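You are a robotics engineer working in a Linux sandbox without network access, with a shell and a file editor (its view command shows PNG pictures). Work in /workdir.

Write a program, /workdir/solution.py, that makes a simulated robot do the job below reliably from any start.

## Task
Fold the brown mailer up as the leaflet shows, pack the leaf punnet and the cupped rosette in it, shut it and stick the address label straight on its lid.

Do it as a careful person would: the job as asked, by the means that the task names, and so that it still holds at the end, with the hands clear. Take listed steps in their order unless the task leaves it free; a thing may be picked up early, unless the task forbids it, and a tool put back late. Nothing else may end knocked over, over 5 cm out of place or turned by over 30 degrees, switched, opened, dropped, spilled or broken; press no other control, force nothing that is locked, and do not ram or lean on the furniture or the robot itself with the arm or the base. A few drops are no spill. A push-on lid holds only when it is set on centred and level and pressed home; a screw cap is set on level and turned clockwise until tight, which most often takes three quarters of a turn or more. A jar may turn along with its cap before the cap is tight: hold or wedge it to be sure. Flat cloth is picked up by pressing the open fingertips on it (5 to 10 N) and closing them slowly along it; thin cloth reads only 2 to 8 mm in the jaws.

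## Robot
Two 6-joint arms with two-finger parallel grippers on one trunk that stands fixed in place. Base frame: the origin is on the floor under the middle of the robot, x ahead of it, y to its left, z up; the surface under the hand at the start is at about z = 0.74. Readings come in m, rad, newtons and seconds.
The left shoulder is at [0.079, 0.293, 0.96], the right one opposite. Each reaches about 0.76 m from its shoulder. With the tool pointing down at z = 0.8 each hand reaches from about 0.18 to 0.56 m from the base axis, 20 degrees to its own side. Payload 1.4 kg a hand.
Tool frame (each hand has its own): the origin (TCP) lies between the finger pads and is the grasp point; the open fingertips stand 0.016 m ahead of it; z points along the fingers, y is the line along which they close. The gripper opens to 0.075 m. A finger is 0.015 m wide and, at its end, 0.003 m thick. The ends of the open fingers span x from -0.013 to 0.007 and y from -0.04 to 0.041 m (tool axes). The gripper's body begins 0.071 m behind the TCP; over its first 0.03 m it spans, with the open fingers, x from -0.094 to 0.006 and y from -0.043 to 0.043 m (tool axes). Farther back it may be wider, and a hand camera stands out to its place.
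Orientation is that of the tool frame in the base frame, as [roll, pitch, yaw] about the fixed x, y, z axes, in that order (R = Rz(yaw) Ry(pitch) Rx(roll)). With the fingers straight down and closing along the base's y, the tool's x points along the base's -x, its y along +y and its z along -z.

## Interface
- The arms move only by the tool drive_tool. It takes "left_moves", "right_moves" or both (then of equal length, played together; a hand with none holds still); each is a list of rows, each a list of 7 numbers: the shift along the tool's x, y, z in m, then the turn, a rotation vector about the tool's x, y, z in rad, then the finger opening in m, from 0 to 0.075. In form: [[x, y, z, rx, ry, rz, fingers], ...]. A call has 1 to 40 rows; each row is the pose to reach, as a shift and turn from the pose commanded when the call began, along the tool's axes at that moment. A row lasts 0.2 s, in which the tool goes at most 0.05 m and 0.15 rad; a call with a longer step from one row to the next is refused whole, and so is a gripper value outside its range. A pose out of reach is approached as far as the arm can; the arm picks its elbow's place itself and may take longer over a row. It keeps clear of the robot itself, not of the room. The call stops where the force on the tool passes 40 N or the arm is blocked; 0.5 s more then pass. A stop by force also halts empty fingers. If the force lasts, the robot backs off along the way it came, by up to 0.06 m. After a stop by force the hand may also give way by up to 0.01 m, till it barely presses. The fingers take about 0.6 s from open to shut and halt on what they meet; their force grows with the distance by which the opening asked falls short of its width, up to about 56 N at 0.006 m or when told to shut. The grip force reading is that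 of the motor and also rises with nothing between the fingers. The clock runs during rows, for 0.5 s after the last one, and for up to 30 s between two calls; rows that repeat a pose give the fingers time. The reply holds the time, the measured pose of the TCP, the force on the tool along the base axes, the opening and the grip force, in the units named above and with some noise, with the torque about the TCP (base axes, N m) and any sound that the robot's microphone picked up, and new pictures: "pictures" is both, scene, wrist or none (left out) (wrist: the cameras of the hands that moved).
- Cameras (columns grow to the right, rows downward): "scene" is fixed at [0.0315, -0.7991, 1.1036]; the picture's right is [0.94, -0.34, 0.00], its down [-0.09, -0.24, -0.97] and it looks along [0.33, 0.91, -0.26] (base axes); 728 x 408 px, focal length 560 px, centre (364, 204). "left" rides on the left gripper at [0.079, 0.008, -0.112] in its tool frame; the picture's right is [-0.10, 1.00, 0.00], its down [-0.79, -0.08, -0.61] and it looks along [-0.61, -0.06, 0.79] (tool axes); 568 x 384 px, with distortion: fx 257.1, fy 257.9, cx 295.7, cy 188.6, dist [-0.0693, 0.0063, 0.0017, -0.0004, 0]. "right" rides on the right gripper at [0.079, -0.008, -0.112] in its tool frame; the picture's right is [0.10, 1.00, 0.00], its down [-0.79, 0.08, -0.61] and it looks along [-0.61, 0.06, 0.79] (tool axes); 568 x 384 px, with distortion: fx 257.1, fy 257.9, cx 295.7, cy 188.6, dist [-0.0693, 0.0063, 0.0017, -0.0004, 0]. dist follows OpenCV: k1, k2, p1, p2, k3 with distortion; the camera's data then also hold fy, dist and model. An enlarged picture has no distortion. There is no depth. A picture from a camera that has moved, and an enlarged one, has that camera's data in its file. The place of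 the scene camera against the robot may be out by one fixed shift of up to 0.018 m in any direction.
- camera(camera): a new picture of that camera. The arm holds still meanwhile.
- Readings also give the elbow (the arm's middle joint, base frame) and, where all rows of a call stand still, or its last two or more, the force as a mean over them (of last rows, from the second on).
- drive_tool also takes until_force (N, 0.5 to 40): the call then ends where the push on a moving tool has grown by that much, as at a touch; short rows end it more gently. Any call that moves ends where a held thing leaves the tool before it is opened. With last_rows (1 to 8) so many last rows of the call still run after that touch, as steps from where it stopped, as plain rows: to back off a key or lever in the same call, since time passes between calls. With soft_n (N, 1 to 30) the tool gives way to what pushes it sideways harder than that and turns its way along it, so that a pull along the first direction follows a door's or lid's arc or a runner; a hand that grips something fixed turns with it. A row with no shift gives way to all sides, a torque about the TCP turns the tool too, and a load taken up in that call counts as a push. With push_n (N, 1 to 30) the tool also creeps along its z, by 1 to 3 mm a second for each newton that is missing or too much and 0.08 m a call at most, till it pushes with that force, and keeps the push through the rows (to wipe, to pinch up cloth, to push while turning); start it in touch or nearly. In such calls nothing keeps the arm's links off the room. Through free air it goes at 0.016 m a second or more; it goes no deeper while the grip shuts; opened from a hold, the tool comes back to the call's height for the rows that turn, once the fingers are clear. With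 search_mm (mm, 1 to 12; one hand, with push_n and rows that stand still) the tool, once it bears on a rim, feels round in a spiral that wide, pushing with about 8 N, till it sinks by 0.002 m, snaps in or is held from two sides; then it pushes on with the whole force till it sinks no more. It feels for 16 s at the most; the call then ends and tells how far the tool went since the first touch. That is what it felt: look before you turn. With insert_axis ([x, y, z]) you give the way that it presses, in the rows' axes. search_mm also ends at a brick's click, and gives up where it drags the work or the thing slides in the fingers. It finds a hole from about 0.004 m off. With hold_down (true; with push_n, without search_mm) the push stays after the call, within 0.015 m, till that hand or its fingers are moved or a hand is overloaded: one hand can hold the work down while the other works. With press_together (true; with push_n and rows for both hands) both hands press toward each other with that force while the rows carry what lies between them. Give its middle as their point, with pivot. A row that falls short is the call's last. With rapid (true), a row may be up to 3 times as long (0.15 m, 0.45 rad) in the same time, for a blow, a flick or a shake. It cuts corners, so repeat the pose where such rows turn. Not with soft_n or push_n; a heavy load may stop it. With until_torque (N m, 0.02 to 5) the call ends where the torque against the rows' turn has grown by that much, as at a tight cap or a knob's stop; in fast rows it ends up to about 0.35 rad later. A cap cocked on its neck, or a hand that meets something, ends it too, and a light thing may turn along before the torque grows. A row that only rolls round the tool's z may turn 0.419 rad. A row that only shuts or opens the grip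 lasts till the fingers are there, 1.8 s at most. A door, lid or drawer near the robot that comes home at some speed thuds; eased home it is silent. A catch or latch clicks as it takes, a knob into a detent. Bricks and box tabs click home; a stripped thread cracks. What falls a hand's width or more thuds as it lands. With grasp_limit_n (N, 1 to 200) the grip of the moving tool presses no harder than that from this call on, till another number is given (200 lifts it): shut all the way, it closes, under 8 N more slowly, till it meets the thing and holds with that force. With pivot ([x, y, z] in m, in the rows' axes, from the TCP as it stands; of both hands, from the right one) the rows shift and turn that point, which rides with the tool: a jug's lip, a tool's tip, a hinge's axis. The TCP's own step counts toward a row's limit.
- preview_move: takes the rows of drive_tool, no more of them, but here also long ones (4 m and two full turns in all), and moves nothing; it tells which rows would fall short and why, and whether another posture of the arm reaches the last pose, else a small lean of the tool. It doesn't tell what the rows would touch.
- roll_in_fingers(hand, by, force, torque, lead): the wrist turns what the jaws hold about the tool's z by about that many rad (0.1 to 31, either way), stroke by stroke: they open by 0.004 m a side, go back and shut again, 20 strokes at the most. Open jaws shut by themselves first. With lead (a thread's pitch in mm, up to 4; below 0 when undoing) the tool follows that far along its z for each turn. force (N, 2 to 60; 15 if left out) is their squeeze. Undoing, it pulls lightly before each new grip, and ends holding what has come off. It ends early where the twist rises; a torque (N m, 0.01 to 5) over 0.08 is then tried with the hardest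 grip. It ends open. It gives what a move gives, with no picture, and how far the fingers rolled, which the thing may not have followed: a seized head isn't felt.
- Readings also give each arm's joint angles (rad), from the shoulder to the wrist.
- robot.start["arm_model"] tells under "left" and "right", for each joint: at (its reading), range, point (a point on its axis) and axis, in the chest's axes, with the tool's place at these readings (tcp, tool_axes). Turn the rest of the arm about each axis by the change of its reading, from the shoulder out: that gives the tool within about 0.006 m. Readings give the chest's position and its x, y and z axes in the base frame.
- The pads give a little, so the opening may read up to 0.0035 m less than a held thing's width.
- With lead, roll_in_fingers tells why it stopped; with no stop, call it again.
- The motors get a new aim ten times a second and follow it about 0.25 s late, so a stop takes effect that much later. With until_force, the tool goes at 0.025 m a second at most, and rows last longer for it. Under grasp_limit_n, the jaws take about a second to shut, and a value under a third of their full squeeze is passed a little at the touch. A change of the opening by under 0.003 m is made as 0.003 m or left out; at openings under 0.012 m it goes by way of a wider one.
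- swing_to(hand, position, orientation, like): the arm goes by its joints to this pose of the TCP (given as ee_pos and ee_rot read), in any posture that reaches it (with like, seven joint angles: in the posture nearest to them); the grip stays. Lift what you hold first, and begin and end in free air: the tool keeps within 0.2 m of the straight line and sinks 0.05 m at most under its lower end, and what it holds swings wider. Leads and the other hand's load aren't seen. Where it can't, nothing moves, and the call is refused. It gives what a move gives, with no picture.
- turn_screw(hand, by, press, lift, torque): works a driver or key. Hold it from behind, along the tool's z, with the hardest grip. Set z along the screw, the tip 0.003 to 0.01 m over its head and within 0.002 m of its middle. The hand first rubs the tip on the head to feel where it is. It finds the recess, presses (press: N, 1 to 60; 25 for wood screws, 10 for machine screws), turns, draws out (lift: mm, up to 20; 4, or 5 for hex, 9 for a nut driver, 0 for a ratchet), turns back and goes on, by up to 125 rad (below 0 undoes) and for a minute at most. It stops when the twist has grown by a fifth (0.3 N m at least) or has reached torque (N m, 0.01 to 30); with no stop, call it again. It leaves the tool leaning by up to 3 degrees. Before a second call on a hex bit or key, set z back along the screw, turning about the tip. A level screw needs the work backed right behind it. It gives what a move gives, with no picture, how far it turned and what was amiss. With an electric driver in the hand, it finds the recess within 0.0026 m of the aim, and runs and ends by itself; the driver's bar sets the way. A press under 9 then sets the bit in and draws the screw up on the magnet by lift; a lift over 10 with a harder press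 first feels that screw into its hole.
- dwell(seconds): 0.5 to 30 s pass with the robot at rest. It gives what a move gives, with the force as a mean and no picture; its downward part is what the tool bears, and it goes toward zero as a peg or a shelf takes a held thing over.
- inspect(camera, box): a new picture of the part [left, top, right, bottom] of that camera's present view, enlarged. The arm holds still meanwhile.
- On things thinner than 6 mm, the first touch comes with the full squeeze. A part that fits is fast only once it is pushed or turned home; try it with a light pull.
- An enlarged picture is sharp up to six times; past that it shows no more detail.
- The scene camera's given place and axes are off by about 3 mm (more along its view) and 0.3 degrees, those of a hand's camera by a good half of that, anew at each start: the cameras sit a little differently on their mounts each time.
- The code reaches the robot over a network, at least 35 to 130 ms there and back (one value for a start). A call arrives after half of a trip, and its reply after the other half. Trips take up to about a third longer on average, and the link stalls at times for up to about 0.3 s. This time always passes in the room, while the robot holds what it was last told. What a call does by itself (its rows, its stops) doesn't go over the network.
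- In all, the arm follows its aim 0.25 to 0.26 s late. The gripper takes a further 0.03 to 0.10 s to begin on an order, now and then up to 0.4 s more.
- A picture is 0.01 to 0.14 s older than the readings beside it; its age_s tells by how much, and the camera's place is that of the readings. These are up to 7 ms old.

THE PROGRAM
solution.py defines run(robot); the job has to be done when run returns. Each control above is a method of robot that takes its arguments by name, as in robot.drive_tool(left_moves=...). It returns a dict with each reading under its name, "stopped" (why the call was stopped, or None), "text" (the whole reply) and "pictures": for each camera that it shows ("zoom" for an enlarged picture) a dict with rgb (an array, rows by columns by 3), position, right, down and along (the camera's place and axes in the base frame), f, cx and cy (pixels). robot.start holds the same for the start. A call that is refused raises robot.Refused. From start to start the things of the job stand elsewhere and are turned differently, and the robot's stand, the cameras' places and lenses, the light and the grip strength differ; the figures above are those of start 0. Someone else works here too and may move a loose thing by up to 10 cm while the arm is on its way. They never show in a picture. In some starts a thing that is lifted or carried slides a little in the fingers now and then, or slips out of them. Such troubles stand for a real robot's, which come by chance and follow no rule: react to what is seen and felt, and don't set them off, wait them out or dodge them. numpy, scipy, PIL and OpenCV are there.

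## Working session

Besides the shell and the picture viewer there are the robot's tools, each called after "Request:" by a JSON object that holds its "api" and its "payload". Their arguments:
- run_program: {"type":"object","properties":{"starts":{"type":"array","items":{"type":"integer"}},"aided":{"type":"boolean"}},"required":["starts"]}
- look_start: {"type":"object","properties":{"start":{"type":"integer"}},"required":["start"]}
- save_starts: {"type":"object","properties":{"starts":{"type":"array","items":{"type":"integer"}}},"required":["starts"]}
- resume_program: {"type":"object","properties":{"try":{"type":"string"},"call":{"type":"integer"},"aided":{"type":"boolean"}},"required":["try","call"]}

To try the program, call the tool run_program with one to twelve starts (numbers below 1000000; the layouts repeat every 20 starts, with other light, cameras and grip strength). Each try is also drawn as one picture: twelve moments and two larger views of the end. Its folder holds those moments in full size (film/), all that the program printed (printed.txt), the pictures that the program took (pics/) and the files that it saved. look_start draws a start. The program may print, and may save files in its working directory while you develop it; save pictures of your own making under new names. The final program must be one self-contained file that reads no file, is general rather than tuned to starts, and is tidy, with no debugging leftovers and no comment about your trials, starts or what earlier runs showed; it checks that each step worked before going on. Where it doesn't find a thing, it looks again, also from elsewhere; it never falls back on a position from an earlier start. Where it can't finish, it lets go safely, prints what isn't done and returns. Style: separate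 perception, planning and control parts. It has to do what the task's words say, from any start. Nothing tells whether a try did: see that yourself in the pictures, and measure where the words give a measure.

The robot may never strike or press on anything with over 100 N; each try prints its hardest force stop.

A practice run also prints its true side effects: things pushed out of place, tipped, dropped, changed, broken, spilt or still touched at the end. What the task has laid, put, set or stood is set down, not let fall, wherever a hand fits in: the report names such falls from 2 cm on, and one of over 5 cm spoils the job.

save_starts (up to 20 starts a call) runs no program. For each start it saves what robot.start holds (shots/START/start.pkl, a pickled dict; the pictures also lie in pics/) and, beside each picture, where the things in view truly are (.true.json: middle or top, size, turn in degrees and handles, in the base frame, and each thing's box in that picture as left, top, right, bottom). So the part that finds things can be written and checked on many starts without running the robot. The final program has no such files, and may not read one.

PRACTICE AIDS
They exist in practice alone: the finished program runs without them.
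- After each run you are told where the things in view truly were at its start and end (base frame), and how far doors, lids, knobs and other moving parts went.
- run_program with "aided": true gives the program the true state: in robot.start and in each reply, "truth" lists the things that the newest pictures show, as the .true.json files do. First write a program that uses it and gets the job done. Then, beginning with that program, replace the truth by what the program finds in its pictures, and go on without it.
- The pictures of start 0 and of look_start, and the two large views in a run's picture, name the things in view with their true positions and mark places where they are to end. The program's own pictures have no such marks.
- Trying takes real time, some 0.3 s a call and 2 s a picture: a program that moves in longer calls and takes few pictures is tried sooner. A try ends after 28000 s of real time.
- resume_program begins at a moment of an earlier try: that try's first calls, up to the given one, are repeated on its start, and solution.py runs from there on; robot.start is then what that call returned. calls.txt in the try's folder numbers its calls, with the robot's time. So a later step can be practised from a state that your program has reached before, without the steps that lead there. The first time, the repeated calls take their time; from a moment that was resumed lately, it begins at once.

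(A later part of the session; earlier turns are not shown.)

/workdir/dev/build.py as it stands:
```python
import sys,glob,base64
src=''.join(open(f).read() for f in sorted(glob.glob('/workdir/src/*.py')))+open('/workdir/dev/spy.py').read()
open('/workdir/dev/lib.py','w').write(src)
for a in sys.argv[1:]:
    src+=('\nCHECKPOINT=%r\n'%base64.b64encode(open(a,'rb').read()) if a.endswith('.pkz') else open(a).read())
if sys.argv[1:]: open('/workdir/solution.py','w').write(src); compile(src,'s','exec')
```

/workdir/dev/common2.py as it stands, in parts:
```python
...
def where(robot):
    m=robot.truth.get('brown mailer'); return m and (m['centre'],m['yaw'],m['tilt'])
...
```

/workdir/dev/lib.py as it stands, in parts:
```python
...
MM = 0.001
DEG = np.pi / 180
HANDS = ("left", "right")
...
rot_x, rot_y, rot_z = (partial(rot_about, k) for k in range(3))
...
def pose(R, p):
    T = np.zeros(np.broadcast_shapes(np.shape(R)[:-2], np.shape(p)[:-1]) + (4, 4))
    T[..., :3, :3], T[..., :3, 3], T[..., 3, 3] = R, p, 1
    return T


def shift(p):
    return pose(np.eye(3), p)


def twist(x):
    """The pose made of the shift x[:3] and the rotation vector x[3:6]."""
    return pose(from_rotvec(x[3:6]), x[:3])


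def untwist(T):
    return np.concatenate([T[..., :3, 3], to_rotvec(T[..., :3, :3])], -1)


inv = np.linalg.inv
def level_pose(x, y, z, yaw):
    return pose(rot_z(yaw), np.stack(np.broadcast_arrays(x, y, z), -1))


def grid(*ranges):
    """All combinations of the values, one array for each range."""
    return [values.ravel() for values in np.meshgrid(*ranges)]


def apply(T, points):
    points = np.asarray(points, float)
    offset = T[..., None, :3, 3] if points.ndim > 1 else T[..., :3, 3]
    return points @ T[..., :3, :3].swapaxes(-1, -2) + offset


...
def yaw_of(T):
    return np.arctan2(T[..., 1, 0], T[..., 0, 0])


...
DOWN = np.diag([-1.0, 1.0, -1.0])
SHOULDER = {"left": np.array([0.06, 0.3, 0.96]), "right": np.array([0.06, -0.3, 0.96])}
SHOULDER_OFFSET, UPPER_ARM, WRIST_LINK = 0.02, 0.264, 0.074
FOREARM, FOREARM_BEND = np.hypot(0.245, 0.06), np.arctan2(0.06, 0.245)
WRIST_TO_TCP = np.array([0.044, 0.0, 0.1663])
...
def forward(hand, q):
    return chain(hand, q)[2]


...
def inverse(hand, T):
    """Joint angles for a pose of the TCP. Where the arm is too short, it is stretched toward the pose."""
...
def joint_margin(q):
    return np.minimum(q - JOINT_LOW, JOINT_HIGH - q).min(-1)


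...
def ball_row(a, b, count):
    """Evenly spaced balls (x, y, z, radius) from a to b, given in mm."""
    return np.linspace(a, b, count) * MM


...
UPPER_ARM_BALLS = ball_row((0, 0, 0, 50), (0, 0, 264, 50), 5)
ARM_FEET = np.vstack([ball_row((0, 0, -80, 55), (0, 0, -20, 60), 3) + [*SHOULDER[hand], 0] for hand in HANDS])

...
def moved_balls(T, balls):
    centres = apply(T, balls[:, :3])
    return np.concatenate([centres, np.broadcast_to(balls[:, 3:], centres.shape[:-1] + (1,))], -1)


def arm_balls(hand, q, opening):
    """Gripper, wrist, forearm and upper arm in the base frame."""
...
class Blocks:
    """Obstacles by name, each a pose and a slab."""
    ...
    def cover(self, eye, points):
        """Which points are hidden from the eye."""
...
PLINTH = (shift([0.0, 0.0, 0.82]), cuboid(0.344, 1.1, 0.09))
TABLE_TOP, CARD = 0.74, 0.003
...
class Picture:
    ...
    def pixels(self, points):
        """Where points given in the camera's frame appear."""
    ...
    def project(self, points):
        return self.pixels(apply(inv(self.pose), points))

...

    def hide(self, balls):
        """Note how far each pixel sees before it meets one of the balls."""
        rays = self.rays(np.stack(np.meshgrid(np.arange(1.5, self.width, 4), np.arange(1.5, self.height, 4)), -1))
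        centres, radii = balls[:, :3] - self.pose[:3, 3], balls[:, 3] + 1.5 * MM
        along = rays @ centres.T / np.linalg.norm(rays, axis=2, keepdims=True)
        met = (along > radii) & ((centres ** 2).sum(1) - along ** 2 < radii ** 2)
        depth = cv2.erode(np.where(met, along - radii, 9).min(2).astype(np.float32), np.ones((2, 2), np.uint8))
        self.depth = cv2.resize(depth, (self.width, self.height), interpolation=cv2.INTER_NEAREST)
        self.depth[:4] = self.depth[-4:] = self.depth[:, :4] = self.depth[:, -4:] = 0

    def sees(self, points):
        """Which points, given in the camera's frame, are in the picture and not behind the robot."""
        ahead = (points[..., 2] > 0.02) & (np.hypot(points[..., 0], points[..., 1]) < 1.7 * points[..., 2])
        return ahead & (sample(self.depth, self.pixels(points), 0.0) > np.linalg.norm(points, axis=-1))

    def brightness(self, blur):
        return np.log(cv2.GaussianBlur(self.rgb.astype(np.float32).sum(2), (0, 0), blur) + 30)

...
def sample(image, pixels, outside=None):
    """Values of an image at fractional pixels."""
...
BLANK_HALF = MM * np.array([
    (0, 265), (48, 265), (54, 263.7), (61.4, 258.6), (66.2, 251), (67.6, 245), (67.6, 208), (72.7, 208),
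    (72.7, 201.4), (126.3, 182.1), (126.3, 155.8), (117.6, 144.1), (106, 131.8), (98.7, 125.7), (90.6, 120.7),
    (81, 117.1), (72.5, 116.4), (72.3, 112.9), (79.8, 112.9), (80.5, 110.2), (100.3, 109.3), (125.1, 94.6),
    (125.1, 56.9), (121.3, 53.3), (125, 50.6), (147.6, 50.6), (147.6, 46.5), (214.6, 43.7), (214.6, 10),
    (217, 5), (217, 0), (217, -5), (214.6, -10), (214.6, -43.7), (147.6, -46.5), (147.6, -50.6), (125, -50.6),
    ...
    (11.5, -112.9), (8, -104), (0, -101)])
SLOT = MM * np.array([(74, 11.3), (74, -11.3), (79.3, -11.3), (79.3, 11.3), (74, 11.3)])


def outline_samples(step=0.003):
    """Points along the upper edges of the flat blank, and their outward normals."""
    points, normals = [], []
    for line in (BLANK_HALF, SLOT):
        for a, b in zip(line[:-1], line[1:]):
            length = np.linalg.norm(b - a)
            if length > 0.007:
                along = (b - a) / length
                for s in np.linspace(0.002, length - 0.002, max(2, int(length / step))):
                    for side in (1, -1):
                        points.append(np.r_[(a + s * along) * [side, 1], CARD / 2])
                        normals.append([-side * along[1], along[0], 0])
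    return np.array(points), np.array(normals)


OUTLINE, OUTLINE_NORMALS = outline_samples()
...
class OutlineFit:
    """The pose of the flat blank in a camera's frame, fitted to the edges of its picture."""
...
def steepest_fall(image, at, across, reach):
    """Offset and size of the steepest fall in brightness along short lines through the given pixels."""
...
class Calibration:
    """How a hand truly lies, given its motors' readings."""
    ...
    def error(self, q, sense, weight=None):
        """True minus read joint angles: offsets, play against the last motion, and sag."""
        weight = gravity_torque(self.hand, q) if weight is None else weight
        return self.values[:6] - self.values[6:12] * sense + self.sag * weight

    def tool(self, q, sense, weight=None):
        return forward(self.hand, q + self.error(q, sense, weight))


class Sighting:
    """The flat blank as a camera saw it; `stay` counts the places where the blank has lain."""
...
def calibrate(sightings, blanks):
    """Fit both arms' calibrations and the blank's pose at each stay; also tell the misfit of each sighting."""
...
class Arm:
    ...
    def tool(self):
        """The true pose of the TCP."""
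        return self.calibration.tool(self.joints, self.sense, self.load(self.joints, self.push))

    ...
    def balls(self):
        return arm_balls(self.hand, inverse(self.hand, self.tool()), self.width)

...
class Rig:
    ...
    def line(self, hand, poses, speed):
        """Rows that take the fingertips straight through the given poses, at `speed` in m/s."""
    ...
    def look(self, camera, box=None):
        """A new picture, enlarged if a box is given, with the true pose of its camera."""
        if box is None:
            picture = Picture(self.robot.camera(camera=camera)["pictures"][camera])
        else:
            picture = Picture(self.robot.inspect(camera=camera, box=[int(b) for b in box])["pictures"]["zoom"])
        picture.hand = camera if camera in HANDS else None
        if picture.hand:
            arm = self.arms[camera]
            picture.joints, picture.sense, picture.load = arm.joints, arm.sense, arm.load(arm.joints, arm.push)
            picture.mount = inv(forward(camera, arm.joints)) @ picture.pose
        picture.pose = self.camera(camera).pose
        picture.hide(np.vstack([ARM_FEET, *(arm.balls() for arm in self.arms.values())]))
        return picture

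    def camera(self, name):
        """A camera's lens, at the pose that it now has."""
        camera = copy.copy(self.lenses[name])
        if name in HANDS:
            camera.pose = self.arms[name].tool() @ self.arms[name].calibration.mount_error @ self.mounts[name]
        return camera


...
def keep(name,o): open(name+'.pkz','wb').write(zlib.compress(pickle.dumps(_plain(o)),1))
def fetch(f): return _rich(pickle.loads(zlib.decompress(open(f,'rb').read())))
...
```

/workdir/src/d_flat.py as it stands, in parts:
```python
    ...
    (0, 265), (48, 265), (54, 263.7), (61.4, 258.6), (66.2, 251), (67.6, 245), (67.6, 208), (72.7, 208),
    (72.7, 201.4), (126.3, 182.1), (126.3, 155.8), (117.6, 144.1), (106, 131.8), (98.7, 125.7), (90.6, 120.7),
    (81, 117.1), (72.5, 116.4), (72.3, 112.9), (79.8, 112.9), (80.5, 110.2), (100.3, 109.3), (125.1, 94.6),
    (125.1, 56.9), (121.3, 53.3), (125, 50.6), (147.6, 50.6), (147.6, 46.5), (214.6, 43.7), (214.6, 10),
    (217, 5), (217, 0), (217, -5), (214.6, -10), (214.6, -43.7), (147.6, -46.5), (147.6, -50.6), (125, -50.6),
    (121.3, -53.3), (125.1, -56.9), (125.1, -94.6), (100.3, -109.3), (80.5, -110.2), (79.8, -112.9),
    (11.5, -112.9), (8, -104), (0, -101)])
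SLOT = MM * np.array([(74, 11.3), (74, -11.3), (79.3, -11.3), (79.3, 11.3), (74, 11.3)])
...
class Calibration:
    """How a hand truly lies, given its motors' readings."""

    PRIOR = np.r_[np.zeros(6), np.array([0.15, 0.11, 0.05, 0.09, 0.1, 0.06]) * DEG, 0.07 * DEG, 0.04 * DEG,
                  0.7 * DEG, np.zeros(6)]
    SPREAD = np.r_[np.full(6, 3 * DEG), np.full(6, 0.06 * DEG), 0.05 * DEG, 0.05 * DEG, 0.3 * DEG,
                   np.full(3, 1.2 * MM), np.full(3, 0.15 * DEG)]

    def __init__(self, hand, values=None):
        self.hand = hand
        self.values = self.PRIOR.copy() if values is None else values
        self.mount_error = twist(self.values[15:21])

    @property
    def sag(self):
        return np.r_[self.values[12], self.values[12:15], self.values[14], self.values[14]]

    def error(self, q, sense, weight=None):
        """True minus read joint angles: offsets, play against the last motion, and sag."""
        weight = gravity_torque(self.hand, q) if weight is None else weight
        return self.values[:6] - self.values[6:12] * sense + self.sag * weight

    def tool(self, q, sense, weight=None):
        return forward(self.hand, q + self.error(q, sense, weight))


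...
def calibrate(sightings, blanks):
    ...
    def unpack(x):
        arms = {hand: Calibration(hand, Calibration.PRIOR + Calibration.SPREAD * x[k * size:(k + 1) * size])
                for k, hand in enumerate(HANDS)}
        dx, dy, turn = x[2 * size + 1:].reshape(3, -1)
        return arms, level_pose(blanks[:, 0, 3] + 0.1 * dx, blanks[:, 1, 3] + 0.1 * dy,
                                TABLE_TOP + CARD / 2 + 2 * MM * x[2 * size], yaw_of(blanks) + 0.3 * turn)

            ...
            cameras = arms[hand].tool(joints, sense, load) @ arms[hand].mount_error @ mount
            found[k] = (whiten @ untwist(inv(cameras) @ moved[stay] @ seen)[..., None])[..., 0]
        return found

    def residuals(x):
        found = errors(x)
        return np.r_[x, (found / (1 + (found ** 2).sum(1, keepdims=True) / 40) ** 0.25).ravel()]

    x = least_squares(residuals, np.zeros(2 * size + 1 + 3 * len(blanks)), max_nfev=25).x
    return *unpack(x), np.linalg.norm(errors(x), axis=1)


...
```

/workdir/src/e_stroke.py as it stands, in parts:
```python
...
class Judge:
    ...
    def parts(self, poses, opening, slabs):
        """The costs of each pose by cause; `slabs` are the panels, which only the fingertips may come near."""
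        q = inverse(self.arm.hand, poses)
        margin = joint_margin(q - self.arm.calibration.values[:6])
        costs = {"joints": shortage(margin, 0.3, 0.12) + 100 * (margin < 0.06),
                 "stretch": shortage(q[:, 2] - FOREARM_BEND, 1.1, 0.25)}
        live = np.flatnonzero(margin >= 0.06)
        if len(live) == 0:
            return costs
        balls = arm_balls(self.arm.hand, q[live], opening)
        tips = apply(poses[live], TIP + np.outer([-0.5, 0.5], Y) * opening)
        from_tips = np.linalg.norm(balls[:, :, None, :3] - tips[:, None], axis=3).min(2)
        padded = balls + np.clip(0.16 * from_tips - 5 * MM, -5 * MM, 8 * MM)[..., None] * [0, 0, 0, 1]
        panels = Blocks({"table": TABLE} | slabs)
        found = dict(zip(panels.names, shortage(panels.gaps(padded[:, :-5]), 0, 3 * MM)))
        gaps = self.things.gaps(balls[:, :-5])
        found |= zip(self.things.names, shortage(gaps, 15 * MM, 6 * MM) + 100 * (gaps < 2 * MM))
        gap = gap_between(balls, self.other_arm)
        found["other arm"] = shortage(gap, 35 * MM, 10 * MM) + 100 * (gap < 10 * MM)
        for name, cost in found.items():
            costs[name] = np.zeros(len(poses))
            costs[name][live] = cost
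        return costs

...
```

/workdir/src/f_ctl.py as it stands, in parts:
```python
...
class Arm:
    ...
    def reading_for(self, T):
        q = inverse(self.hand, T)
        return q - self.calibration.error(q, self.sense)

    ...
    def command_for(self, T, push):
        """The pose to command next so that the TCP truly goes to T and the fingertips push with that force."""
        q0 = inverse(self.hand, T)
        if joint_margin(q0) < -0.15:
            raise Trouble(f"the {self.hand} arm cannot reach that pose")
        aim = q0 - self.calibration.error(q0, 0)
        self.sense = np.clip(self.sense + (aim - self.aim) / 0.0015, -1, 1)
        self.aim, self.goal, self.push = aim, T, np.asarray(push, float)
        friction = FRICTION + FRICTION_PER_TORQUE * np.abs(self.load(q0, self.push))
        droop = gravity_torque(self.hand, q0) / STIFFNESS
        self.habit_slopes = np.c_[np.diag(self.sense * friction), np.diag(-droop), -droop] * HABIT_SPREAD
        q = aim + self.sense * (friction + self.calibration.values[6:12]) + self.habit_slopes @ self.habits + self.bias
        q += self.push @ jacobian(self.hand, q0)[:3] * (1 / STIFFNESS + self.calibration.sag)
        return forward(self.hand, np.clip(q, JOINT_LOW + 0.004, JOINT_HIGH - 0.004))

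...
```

```bash
cd /workdir; python3 - <<'E'
p='src/d_flat.py'; s=open(p).read()
s=s.replace('SLOT = MM * np.array([(74, 11.3), (74, -11.3), (79.3, -11.3), (79.3, 11.3), (74, 11.3)])\n','')
a=s.index('    for line in (BLANK_HALF, SLOT):'); b=s.index('    return np.array(points), np.array(normals)')
s=s[:a]+'''    for a, b in zip(BLANK_HALF[:-1], BLANK_HALF[1:]):
        length = np.linalg.norm(b - a)
        along = (b - a) / length
        for s in np.linspace(0.002, length - 0.002, max(2, int(length / step))) if length > 0.007 else ():
            for side in (1, -1):
                points.append(np.r_[(a + s * along) * [side, 1], CARD / 2])
                normals.append([-side * along[1], along[0], 0])
'''+s[b:]
open(p,'w').write(s)
p='src/c_cam.py'; s=open(p).read()
s=s.replace('''    def hide(self, balls):
        """Note how far each pixel sees before it meets one of the balls."""
        rays = self.rays(np.stack(np.meshgrid(np.arange(1.5, self.width, 4), np.arange(1.5, self.height, 4)), -1))
        centres, radii = balls[:, :3] - self.pose[:3, 3], balls[:, 3] + 1.5 * MM
        along = rays @ centres.T / np.linalg.norm(rays, axis=2, keepdims=True)
        met = (along > radii) & ((centres ** 2).sum(1) - along ** 2 < radii ** 2)
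        depth = cv2.erode(np.where(met, along - radii, 9).min(2).astype(np.float32), np.ones((2, 2), np.uint8))
''','''    def hide(self, balls):
        """Note how far each pixel sees before it meets the plinth or one of the balls."""
        rays = self.rays(np.stack(np.meshgrid(np.arange(1.5, self.width, 4), np.arange(1.5, self.height, 4)), -1))
        rays /= np.linalg.norm(rays, axis=2, keepdims=True)
        eye, radii = self.pose[:3, 3], balls[:, 3] + 1.5 * MM
        along = rays @ (balls[:, :3] - eye).T
        met = (along > radii) & (((balls[:, :3] - eye) ** 2).sum(1) - along ** 2 < radii ** 2)
        depth = np.where(met, along - radii, 9).min(2)
        depth[Blocks({"plinth": PLINTH}).cover(eye, eye + 2 * rays.reshape(-1, 3)).reshape(depth.shape)] = 0
        depth = cv2.erode(depth.astype(np.float32), np.ones((2, 2), np.uint8))
''')
open(p,'w').write(s)
p='src/b_body.py'; s=open(p).read()
s=s.replace('''ARM_FEET =''','''RAIL_BALLS = ball_row((-12, -24, -66, 12), (-12, 24, -66, 12), 5)
ARM_FEET =''')
open(p,'w').write(s)
p='src/f_ctl.py'; s=open(p).read()
s=s.replace("picture.hide(np.vstack([ARM_FEET, *(arm.balls() for arm in self.arms.values())]))","picture.hide(self.body())")
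s=s.replace('''    def camera(self, name):''','''    def body(self):
        """The balls that hide things from the cameras."""
        return np.vstack([ARM_FEET, *(np.vstack([arm.balls(), moved_balls(arm.tool(), RAIL_BALLS)])
                                      for arm in self.arms.values())])

    def camera(self, name):''')
open(p,'w').write(s)
E
cd dev; python3 build.py; cat > c3.py <<'E'
from lib import *
import sys
pics,T,M,S=fetch(f'../runs/096_start0/pics.pkz')
cal,bl,mis=calibrate(S,[M.pose]); rows=[]; tiles=[]
for s in S:
    p=s.picture; c=cal[p.hand]; tool=c.tool(p.joints,p.sense,p.load); p.pose=tool@c.mount_error@p.mount
    p.hide(np.vstack([ARM_FEET,arm_balls(p.hand,inverse(p.hand,tool),.075),moved_balls(tool,RAIL_BALLS)]))
    f=OutlineFit(p,s.blank,(2,2,2)); B=f.pose
    image=p.brightness(.7); at=p.pixels(apply(B,OUTLINE)); out=p.pixels(apply(B,OUTLINE+OUTLINE_NORMALS*MM))-at
    along=p.pixels(apply(B,OUTLINE+np.cross(OUTLINE_NORMALS,Z)*MM))-at; across=np.c_[-along[:,1],along[:,0]]/np.linalg.norm(along,axis=1,keepdims=True); across*=np.sign((out*across).sum(1,keepdims=True))
    off,fall=steepest_fall(image,at,across,2); ok=p.sees(apply(B,OUTLINE))&(fall>.1)&(abs(off)<1.3); k=(out*across).sum(1); side=((p.pixels(apply(B,OUTLINE-Z*CARD))-at)*across).sum(1)
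    n=OUTLINE_NORMALS@M.pose[:3,:3].T
    rows.append(np.c_[np.arange(len(at)),off,k,side,n[:,:2]][ok]); im=p.rgb[...,::-1].copy(); im[p.depth<.15]//=2; tiles.append(im)
R=np.vstack(rows); i=R[:,0].astype(int)//2
A=np.c_[np.ones(len(R)),R[:,2],np.maximum(R[:,3],0),R[:,4]*R[:,2],R[:,5]*R[:,2]]; x=np.linalg.lstsq(A,R[:,1],rcond=None)[0]; print('px, mm, side, nx, ny',x,R[:,1].std(),(R[:,1]-A@x).std())
r=(R[:,1]-A@x)/R[:,2]; last=None; out=[]
for j in np.unique(i):
    n=tuple(OUTLINE_NORMALS[2*j].round(3))
    if n!=last: out.append(f'\n{(OUTLINE[2*j,:2]*1000).round(0)}'); last=n
    out.append('%d'%round(np.median(r[i==j])*10))
print(' '.join(out))
cv2.imwrite('a.png',np.hstack([tiles[0],tiles[12]]))
E
python3 c3.py
```

```text
px, mm, side, nx, ny [ 0.08 -0.    0.16 -0.01 -0.02] 0.30883841348649826 0.3041302452176334

[  2. 265.] -2 -2 -2 -1 -2 -1 1 0 0 -1 -1 -1 -2 -1 0 -3 
[ 56. 263.] -4 -3 
[ 62. 257.] -2 -1 
[ 68. 243.] -2 1 1 4 3 2 0 0 1 0 0 0 
[ 75. 201.] -5 -4 -3 -3 -4 -2 -2 -2 -1 -1 -2 -1 -1 -2 -1 -1 -3 -3 
[126. 180.] -2 -1 -1 -1 -1 0 0 -1 
[125. 154.] 0 0 0 1 
[116. 143.] 2 3 3 4 4 
[104. 131.] 2 2 2 
[ 97. 125.] 3 2 4 
[ 89. 120.] 5 6 7 
[ 79. 117.] 3 2 
[ 74. 113.] -4 -2 
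[ 82. 110.] 6 6 3 2 1 1 
[102. 108.] -2 -1 -2 -1 -1 -2 1 0 -2 
[125.  93.] -1 0 0 0 2 2 1 2 2 2 2 2 
[127.  51.] 4 4 3 2 1 2 2 
[150.  46.] -2 -1 1 1 2 0 1 4 0 -1 -3 -3 -2 0 -1 -1 -2 -2 -4 -4 -2 -1 
[215.  42.] 2 -1 0 -3 -5 -2 -4 -4 -5 -4 4 -2 -1 -1 -1 -1 0 0 -1 -1 -2 -2 
[213. -44.] -3 -2 -4 -3 -3 -3 -2 -2 -1 0 0 0 0 -1 0 0 1 1 2 1 -2 -2 
[146. -51.] 0 -1 -2 -1 -1 1 1 
[125. -59.] 2 0 1 1 0 0 0 0 1 6 1 3 
[123. -96.] -1 -2 -1 -1 -1 -1 -2 -1 -2 
[  98. -109.] -2 -1 0 0 0 1 
[  78. -113.] -6 -4 -5 -4 -4 -2 -4 -4 -3 -3 -3 -3 -3 -5 -4 -5 -4 -5 -4 -5 -5 -5 
[  11. -111.] -2 -1 3 
[   6. -103.] 4 3
```

```bash
cd /workdir/dev; cat > c4.py <<'E'
from lib import *
import sys
def refit(run):
    pics,T,M,S=fetch(f'../runs/{run}/pics.pkz'); cal,bl,mis=calibrate(S,[M.pose]); out=[]
    for s in S:
        p=s.picture; c=cal[p.hand]; tool=c.tool(p.joints,p.sense,p.load); p.pose=tool@c.mount_error@p.mount
        p.hide(np.vstack([ARM_FEET,arm_balls(p.hand,inverse(p.hand,tool),.075),moved_balls(tool,RAIL_BALLS)]))
        out.append(Sighting(p,OutlineFit(p,s.blank,(3,2,2,2)),0))
    return out,M,T
EXTRA={'none':[], 'basexyz':[(0,k) for k in range(3)],'basetilt':[(0,3),(0,4)]}
for j in range(1,7):
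    EXTRA[f'l{j}t']=[(j,k) for k in range(3)]; EXTRA[f'l{j}r']=[(j,k) for k in range(3,6)]
def fwd(hand,q,E):
    q1,q2,q3,q4,q5,q6=q.T; o=np.zeros(3)
    T=shift(SHOULDER[hand])@E[0]@pose(rot_z(q1),o)@shift([SHOULDER_OFFSET,0,0])@E[1]@pose(rot_y(q2),o)@shift([0,0,UPPER_ARM])@E[2]@pose(rot_y(q3-FOREARM_BEND),o)@shift([0,0,FOREARM])@E[3]
    T=T@pose(rot_y(q4+FOREARM_BEND-np.pi),o)@shift([0,0,-WRIST_LINK])@E[4]@pose(rot_x(np.pi/2-q5),o)@E[5]@pose(rot_z(-q6)@DOWN,o)@E[6]@shift(WRIST_TO_TCP); return T
def fit(S,M,extra,verbose=False):
    n=21+len(extra); tab={h:[np.array(c) for c in zip(*((s.picture.joints,s.picture.sense,s.picture.load,s.picture.mount,inv(s.blank),s.whiten) for s in S if s.picture.hand==h))] for h in HANDS}
    def res(x):
        B=level_pose(*(M.pose[:2,3]+.1*x[-4:-2]),.7415+.002*x[-2],yaw_of(M.pose)+.3*x[-1]); out=[x]
        for k,h in enumerate(HANDS):
            v=x[k*n:(k+1)*n]; c=Calibration(h,Calibration.PRIOR+Calibration.SPREAD*v[:21]); e=np.zeros((7,6))
            for (j,i),a in zip(extra,v[21:]): e[j,i]=a*(.003 if i<3 else .5*DEG)
            q,se,lo,mo,seen,W=tab[h]; cam=fwd(h,q+c.error(q,se,lo),[twist(y) for y in e])@c.mount_error@mo
            out.append((W@untwist(inv(cam)@B@seen)[...,None]).ravel())
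        return np.concatenate(out)
    r=least_squares(res,np.zeros(2*n+4)); x=r.x
    return 2*r.cost,(M.pose[:2,3]+.1*x[-4:-2])*1000,2*x[-2],x[21:n],x[n+21:2*n],x[15:18]*1.2,x[n+15:n+18]*1.2
if __name__=='__main__':
    S,M,T=refit(sys.argv[1]); print(T['brown mailer']['centre'])
    for k,e in EXTRA.items(): r=fit(S,M,e); print(k,'%.0f'%r[0],*[np.round(a,1) for a in r[1:]])
E
python3 c4.py 096_start0
```

```text
[0.26, -0.028, 0.741]
none 263 [256.7 -29. ] -1.7 [] [] [-0.2  0.9  4.6] [0.1 0.5 1.7]
basexyz 241 [256.6 -28.9] -0.2 [ 0.  -0.8 -0. ] [-0.   0.8  0.2] [-0.2  0.7  3.3] [0.2 0.7 0.3]
basetilt 93 [255.3 -28.4] 1.3 [ 0.9 -1.5] [-0.3 -1.4] [-0.4  1.4  3.3] [0.2 0.2 0.2]
l1t 227 [256.7 -29.3] -1.2 [ 1.3 -0.6  0.4] [1.1 0.5 0.5] [-0.1  1.   4.6] [0.3 0.7 1.2]
l1r 232 [256.3 -29. ] -2.1 [0.9 0.  0.5] [-0.6  0.  -0.5] [-0.3  1.   4.7] [0.1 0.5 1.7]
l2t 248 [255.6 -29. ] -2.4 [ 0.  -0.8 -0.1] [ 0.1  0.5 -0.2] [-0.2  1.2  3.8] [0.1 0.5 0.7]
l2r 251 [256.4 -29.1] -1.8 [-0.3 -0.  -0.5] [ 0.4 -0.   0.1] [-0.2  0.9  4.1] [0.1 0.6 1.2]
l3t 249 [255.9 -28.9] -1.9 [-0.1 -0.7 -0. ] [-0.1  0.4  0.1] [-0.2  1.2  3.8] [0.1 0.5 1. ]
l3r 240 [256.9 -28.9] -1.9 [-0.4  0.1  0.4] [ 0.3  0.1 -0.3] [-0.3  1.   4.6] [0.1 0.4 1.9]
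l4t 247 [255.5 -28.7] -2.4 [-0.8 -0.8  0.2] [-0.2  0.5 -0.2] [-0.2  1.2  3.5] [0.1 0.5 0.8]
l4r 257 [256.3 -29. ] -2.0 [ 0.  -0.3  0.2] [-0.  -0.1 -0.6] [-0.2  1.   4.4] [0.1 0.4 1.3]
l5t 142 [255.2 -28.3] -0.4 [-0.6 -1.2 -1.2] [ 0.7  1.  -0.4] [-0.5  1.3  0.6] [0.2 0.4 0.2]
l5r 262 [256.7 -28.9] -1.7 [0.  0.2 0.1] [-0.   0.   0.1] [-0.2  0.9  4.6] [0.1 0.5 1.8]
l6t 245 [257.  -29.2] -2.1 [-0.1  0.3  1.6] [0.  0.2 0.6] [-0.1  0.1  0.8] [0.  0.1 0.3]
l6r 259 [256.8 -29. ] -1.8 [-0.4 -0.4 -0.1] [ 0.  -0.2 -0.1] [0.3 0.3 4.5] [0.4 0.5 1.7]
```

```bash
cd /workdir/dev; cat > c5.py <<'E'
from c4 import *
S,M,T=refit('096_start0')
for k,e in {'base6':[(0,k) for k in range(5)],'tilt+l5t':[(0,3),(0,4)]+EXTRA['l5t'],'tilt+l6t':[(0,3),(0,4)]+EXTRA['l6t'],'tilt+l1r':[(0,3),(0,4)]+EXTRA['l1r'],'tilt+l3r':[(0,3),(0,4)]+EXTRA['l3r'],'tilt+l3t':[(0,3),(0,4)]+EXTRA['l3t'],'tilt+l4r':[(0,3),(0,4)]+EXTRA['l4r']}.items(): r=fit(S,M,e); print(k,'%.0f'%r[0],*[np.round(a,1) for a in r[1:]])
E
python3 c5.py; grep -m3 -A1 "chest" ../runs/096_start0/log.txt; grep "chest" ../runs/096_start0/log.txt | sort | uniq -c | sort -rn | head -5
```

```text
base6 90 [255.3 -28.5] 0.8 [ 0.  -0.3 -0.2  1.  -1.5] [-0.   0.3 -0.4 -0.3 -1.4] [-0.4  1.3  3. ] [ 0.3  0.3 -0.4]
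tilt+l5t 82 [255.4 -28.1] 0.9 [ 0.9 -1.3 -0.1 -0.1 -1.1] [-0.2 -1.2  0.7  0.3 -0.2] [-0.5  1.4  0.5] [0.2 0.2 0.1]
tilt+l6t 84 [255.4 -28.7] 0.9 [ 1.  -1.5 -0.2  0.4  1.2] [-0.3 -1.4  0.1  0.1  0.1] [-0.1  0.2  0.6] [0. 0. 0.]
tilt+l1r 92 [255.3 -28.4] 1.4 [ 1.  -1.6 -0.2 -0.   0. ] [-0.3 -1.5 -0.   0.   0.1] [-0.4  1.4  3.2] [0.2 0.2 0.2]
tilt+l3r 93 [255.4 -28.3] 1.3 [ 0.9 -1.6  0.   0.1 -0. ] [-0.2 -1.4  0.1  0.1 -0.1] [-0.4  1.4  3.2] [0.2 0.2 0.2]
tilt+l3t 91 [255.5 -28.2] 0.8 [ 1.  -1.5 -0.1 -0.  -0. ] [-0.2 -1.6 -0.1 -0.   0.4] [-0.4  1.4  3.3] [0.3 0.2 0.3]
tilt+l4r 92 [255.5 -28.3] 1.4 [ 0.9 -1.6  0.  -0.1 -0.2] [-0.3 -1.5 -0.   0.3  0. ] [-0.4  1.4  3.3] [0.2 0.2 0.3]
chest position: [-0.0, 0.0001, 0.9599]
chest axes: [[1.0, 0.0, 0.0], [0.0, 1.0, 0.0], [0.0, 0.0, 1.0]]
#2 drive_tool {'right_moves': 18}
--
chest position: [-0.0, 0.0001, 0.9599]
chest axes: [[1.0, 0.0, 0.0], [0.0, 1.0, 0.0], [0.0, 0.0, 1.0]]
     31 chest position: [-0.0, 0.0001, 0.9599]
     31 chest axes: [[1.0, 0.0, 0.0], [0.0, 1.0, 0.0], [0.0, 0.0, 1.0]]
```

```bash
cd /workdir; python3 - <<'E'
p='src/d_flat.py'; s=open(p).read()
s=s.replace("0.7 * DEG, np.zeros(6)]","0.7 * DEG, np.zeros(11)]")
s=s.replace("np.full(3, 1.2 * MM), np.full(3, 0.15 * DEG)]","np.full(3, 1.5 * MM), np.full(3, 0.15 * DEG), np.full(3, 3 * MM), np.full(2, 0.5 * DEG)]")
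s=s.replace('''        self.mount_error = twist(self.values[15:21])
''','''        self.mount_error = twist(self.values[15:21])
        self.base_error = shift(SHOULDER[hand]) @ twist(np.r_[self.values[21:], 0]) @ shift(-SHOULDER[hand])
''')
s=s.replace('''        return forward(self.hand, q + self.error(q, sense, weight))
''','''        return self.base_error @ forward(self.hand, q + self.error(q, sense, weight))

    def joints(self, T):
        """The true joint angles for a true pose of the TCP."""
        return inverse(self.hand, inv(self.base_error) @ T)
''')
s=s.replace("x[2 * size + 1:].reshape(3, -1)","x[2 * size:].reshape(3, -1)").replace("TABLE_TOP + CARD / 2 + 2 * MM * x[2 * size], yaw_of","TABLE_TOP + CARD / 2, yaw_of").replace("np.zeros(2 * size + 1 + 3 * len(blanks))","np.zeros(2 * size + 3 * len(blanks))")
s=s.replace("(72.7, 201.4), (126.3, 182.1), (126.3, 155.8), (117.6, 144.1), (106, 131.8), (98.7, 125.7), (90.6, 120.7),\n    (81, 117.1),","(72.7, 201), (126.2, 182), (126.2, 155.8), (117.8, 144), (106.2, 131.6), (98.9, 125.5), (90.8, 120.3),\n    (81, 116.6),").replace("(79.8, -112.9),\n    (11.5, -112.9)","(79.8, -112.5),\n    (11.5, -112.5)").replace("(80.5, 110.2), (100.3, 109.3)","(80.5, 110.7), (100.3, 109.2)")
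open(p,'w').write(s)
p='src/f_ctl.py'; s=open(p).read()
s=s.replace("        q = inverse(self.hand, T)\n        return q - self.calibration.error(q, self.sense)","        q = self.calibration.joints(T)\n        return q - self.calibration.error(q, self.sense)").replace("        q0 = inverse(self.hand, T)\n","        q0 = self.calibration.joints(T)\n")
open(p,'w').write(s)
p='src/e_stroke.py'; s=open(p).read()
s=s.replace("margin = joint_margin(q - self.arm.calibration.values[:6])","margin = joint_margin(q - self.arm.calibration.values[:6])")
open(p,'w').write(s)
E
cd dev; python3 build.py; cat > c6.py <<'E'
from c4 import *
S,M,T=refit('096_start0'); cal,bl,mis=calibrate(S,[M.pose]); print(bl[0][:3,3]*1000,mis)
for h in HANDS: v=cal[h].values; print(h,v[:6]/DEG,v[6:12]/DEG,v[12:15]/DEG,v[15:18]*1000,v[18:21]/DEG,v[21:24]*1000,v[24:]/DEG)
pics=fetch('../runs/096_start0/pics.pkz')[0]
for p in pics.values():
    if p.hand: c=cal[p.hand]; p.pose=c.tool(p.joints,p.sense,p.load)@c.mount_error@p.mount
keep('p0',(pics,T)); print(list(pics))
L=[cv2.resize(p.rgb[...,::-1],(426,288),interpolation=cv2.INTER_AREA) for p in pics.values()]; L+=[L[0]*0]*(12-len(L))
cv2.imwrite('a.png',np.vstack([np.hstack(L[i:i+4]) for i in (0,4,8)]))
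E
python3 c6.py
```

```text
[255.48 -28.72 741.5 ] [0.96 1.35 1.63 1.45 1.54 1.29 1.09 1.32 0.65 1.62 1.15 2.01 2.86 1.89 1.74 1.79 1.22 1.72]
left [ 0.08 -0.48  0.13  1.23 -0.19 -1.82] [ 0.17  0.06 -0.02  0.06  0.07  0.08] [0.06 0.02 0.45] [-0.55  1.26  3.33] [-0.16 -0.04 -0.01] [ 0.03 -0.89 -1.62] [ 0.44 -0.72]
right [ 0.2   0.15 -0.25  1.18  0.47 -2.39] [0.19 0.1  0.04 0.08 0.1  0.09] [ 0.04 -0.03  0.57] [ 0.13  0.24 -0.09] [-0.04 -0.11 -0.01] [-0.03  0.89 -1.69] [-0.17 -0.69]
['left over', 'leaf punnet', 'leaf punnet zoom', 'cupped rosette', 'cupped rosette zoom', 'left far', 'right over', 'address label', 'address label zoom', 'right far', 'scene']
```

View /workdir/dev/a.png

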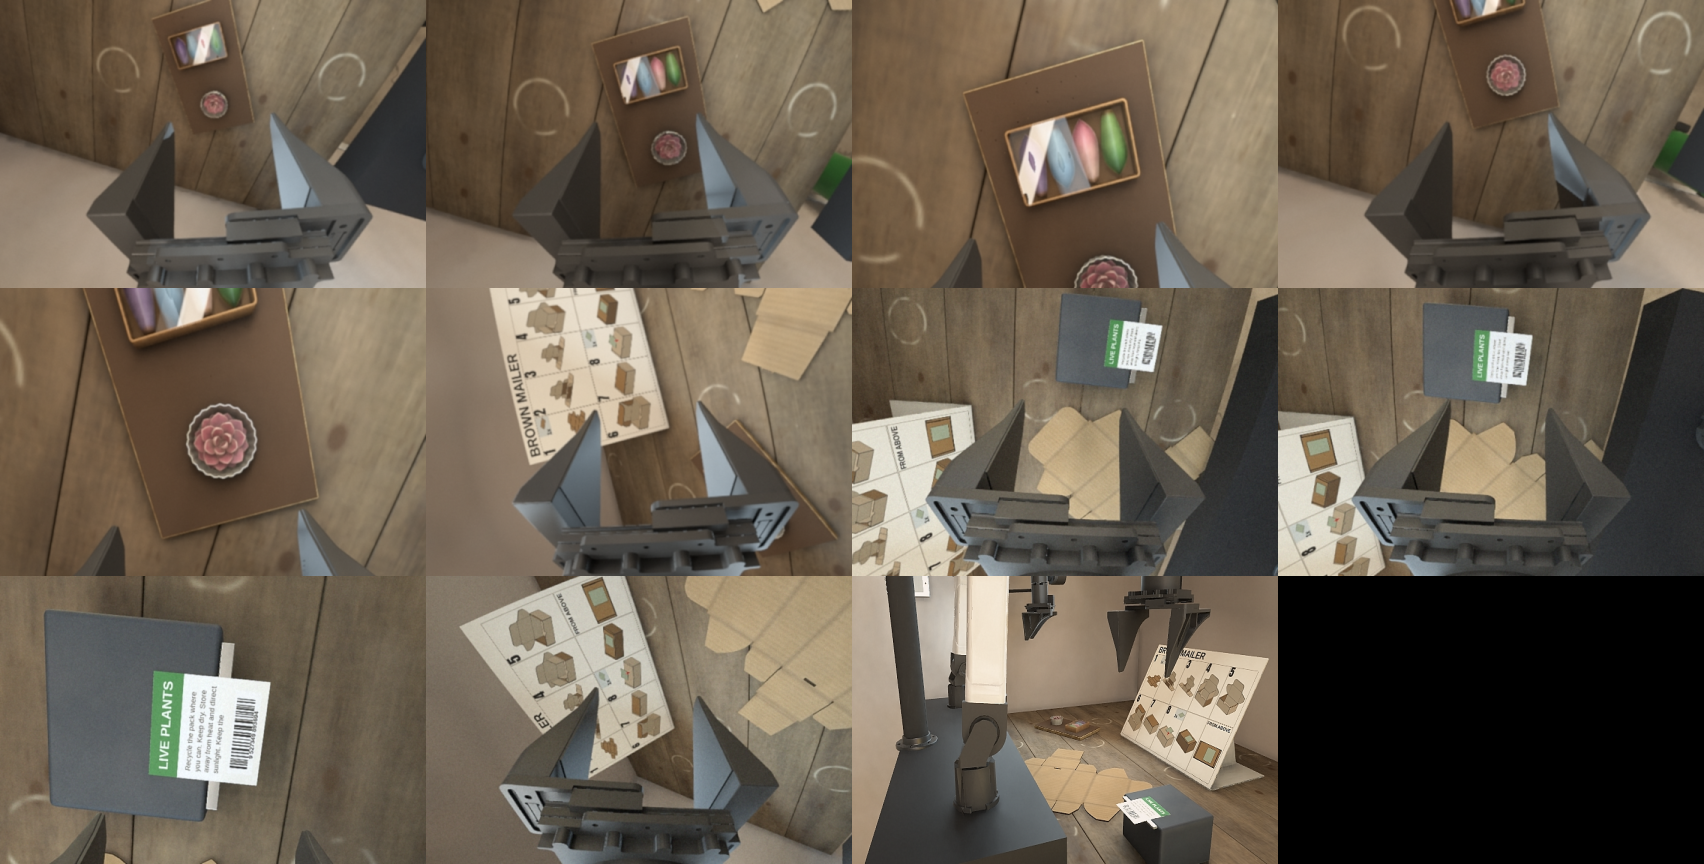

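```bash
cd /workdir/dev; cat > c7.py <<'E'
from lib import *
pics,T=fetch('p0.pkz'); off=np.array([-.0045,-.0007,0])
def rect(p,F,w,h,k=3):
    u,v=np.meshgrid(np.arange(-w,w,1/k),np.arange(h[1],h[0],-1/k)); im=sample(p.rgb,p.project(apply(F,np.stack([u,v,0*u],-1)*MM)))[...,::-1].copy()
    for a in range(-w//10*10,w,10): cv2.line(im,(int((a+w)*k),0),(int((a+w)*k),6 if a%50 else 14),(0,255,255))
    for a in range(h[0]//10*10,h[1],10): cv2.line(im,(0,int((h[1]-a)*k)),(6 if a%50 else 14,int((h[1]-a)*k)),(0,255,255))
    cv2.drawMarker(im,(int(w*k),int(h[1]*k)),(0,0,255),cv2.MARKER_CROSS,10); return im
F=lambda n,z:level_pose(*(np.array(T[n]['centre'])+off)[:2],z,T[n]['yaw']*DEG)
A=rect(pics['address label zoom'],F('address label',.815),75,(-50,120)); B=rect(pics['leaf punnet zoom'],F('leaf punnet',.769),60,(-42,43),6); C=rect(pics['cupped rosette zoom'],F('cupped rosette',.771),40,(-42,43),6)
cv2.imwrite('a.png',np.hstack([A,B,C]))
def col(p,F,u,v,r=3):
    a,b=grid(np.linspace(-r,r,7),np.linspace(-r,r,7)); return np.median(sample(p.rgb,p.project(apply(F,np.c_[a+u,b+v,0*a]*MM))),0).astype(int)
p=pics['address label zoom']; f=F('address label',.815); print('label',[col(p,f,*x) for x in ((0,70),(28,28),(27,-10),(0,-20),(50,-45),(80,30))])
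p=pics['leaf punnet zoom']; f=F('leaf punnet',.769); print('punnet',[col(p,f,*x,1) for x in ((-28,0),(-10,0),(10,0),(28,0),(0,25),(41,0),(50,0),(0,35),(85,0))])
p=pics['cupped rosette zoom']; f=F('cupped rosette',.771); print('ros',[col(p,f,*x) for x in ((0,0,8),(0,23,.5),(0,20,.5),(0,35))])
print({n:T[n] for n in('small brown potting board','label feeder')})
E
python3 c7.py
```

```text
label [array([90, 94, 98]), array([ 91, 152,  94]), array([242, 246, 245]), array([136, 141, 142]), array([100,  89,  71]), array([106,  92,  73])]
punnet [array([165, 198, 140]), array([243, 192, 182]), array([169, 190, 196]), array([231, 217, 223]), array([158, 142, 132]), array([113,  94,  75]), array([85, 63, 46]), array([76, 59, 44]), array([132, 105,  77])]
ros [array([148,  96,  91]), array([121, 110,  93]), array([77, 69, 58]), array([76, 57, 42])]
{'small brown potting board': {'name': 'small brown potting board', 'centre': [0.447, 0.337, 0.746], 'size': [0.13, 0.22, 0.012], 'yaw': 32.0, 'tilt': 0, 'foot_top_z': [0.74, 0.752]}, 'label feeder': {'name': 'label feeder', 'centre': [0.386, -0.343, 0.777], 'size': [0.12, 0.118, 0.075], 'yaw': -90.0, 'tilt': 0, 'foot_top_z': [0.74, 0.815]}}
```

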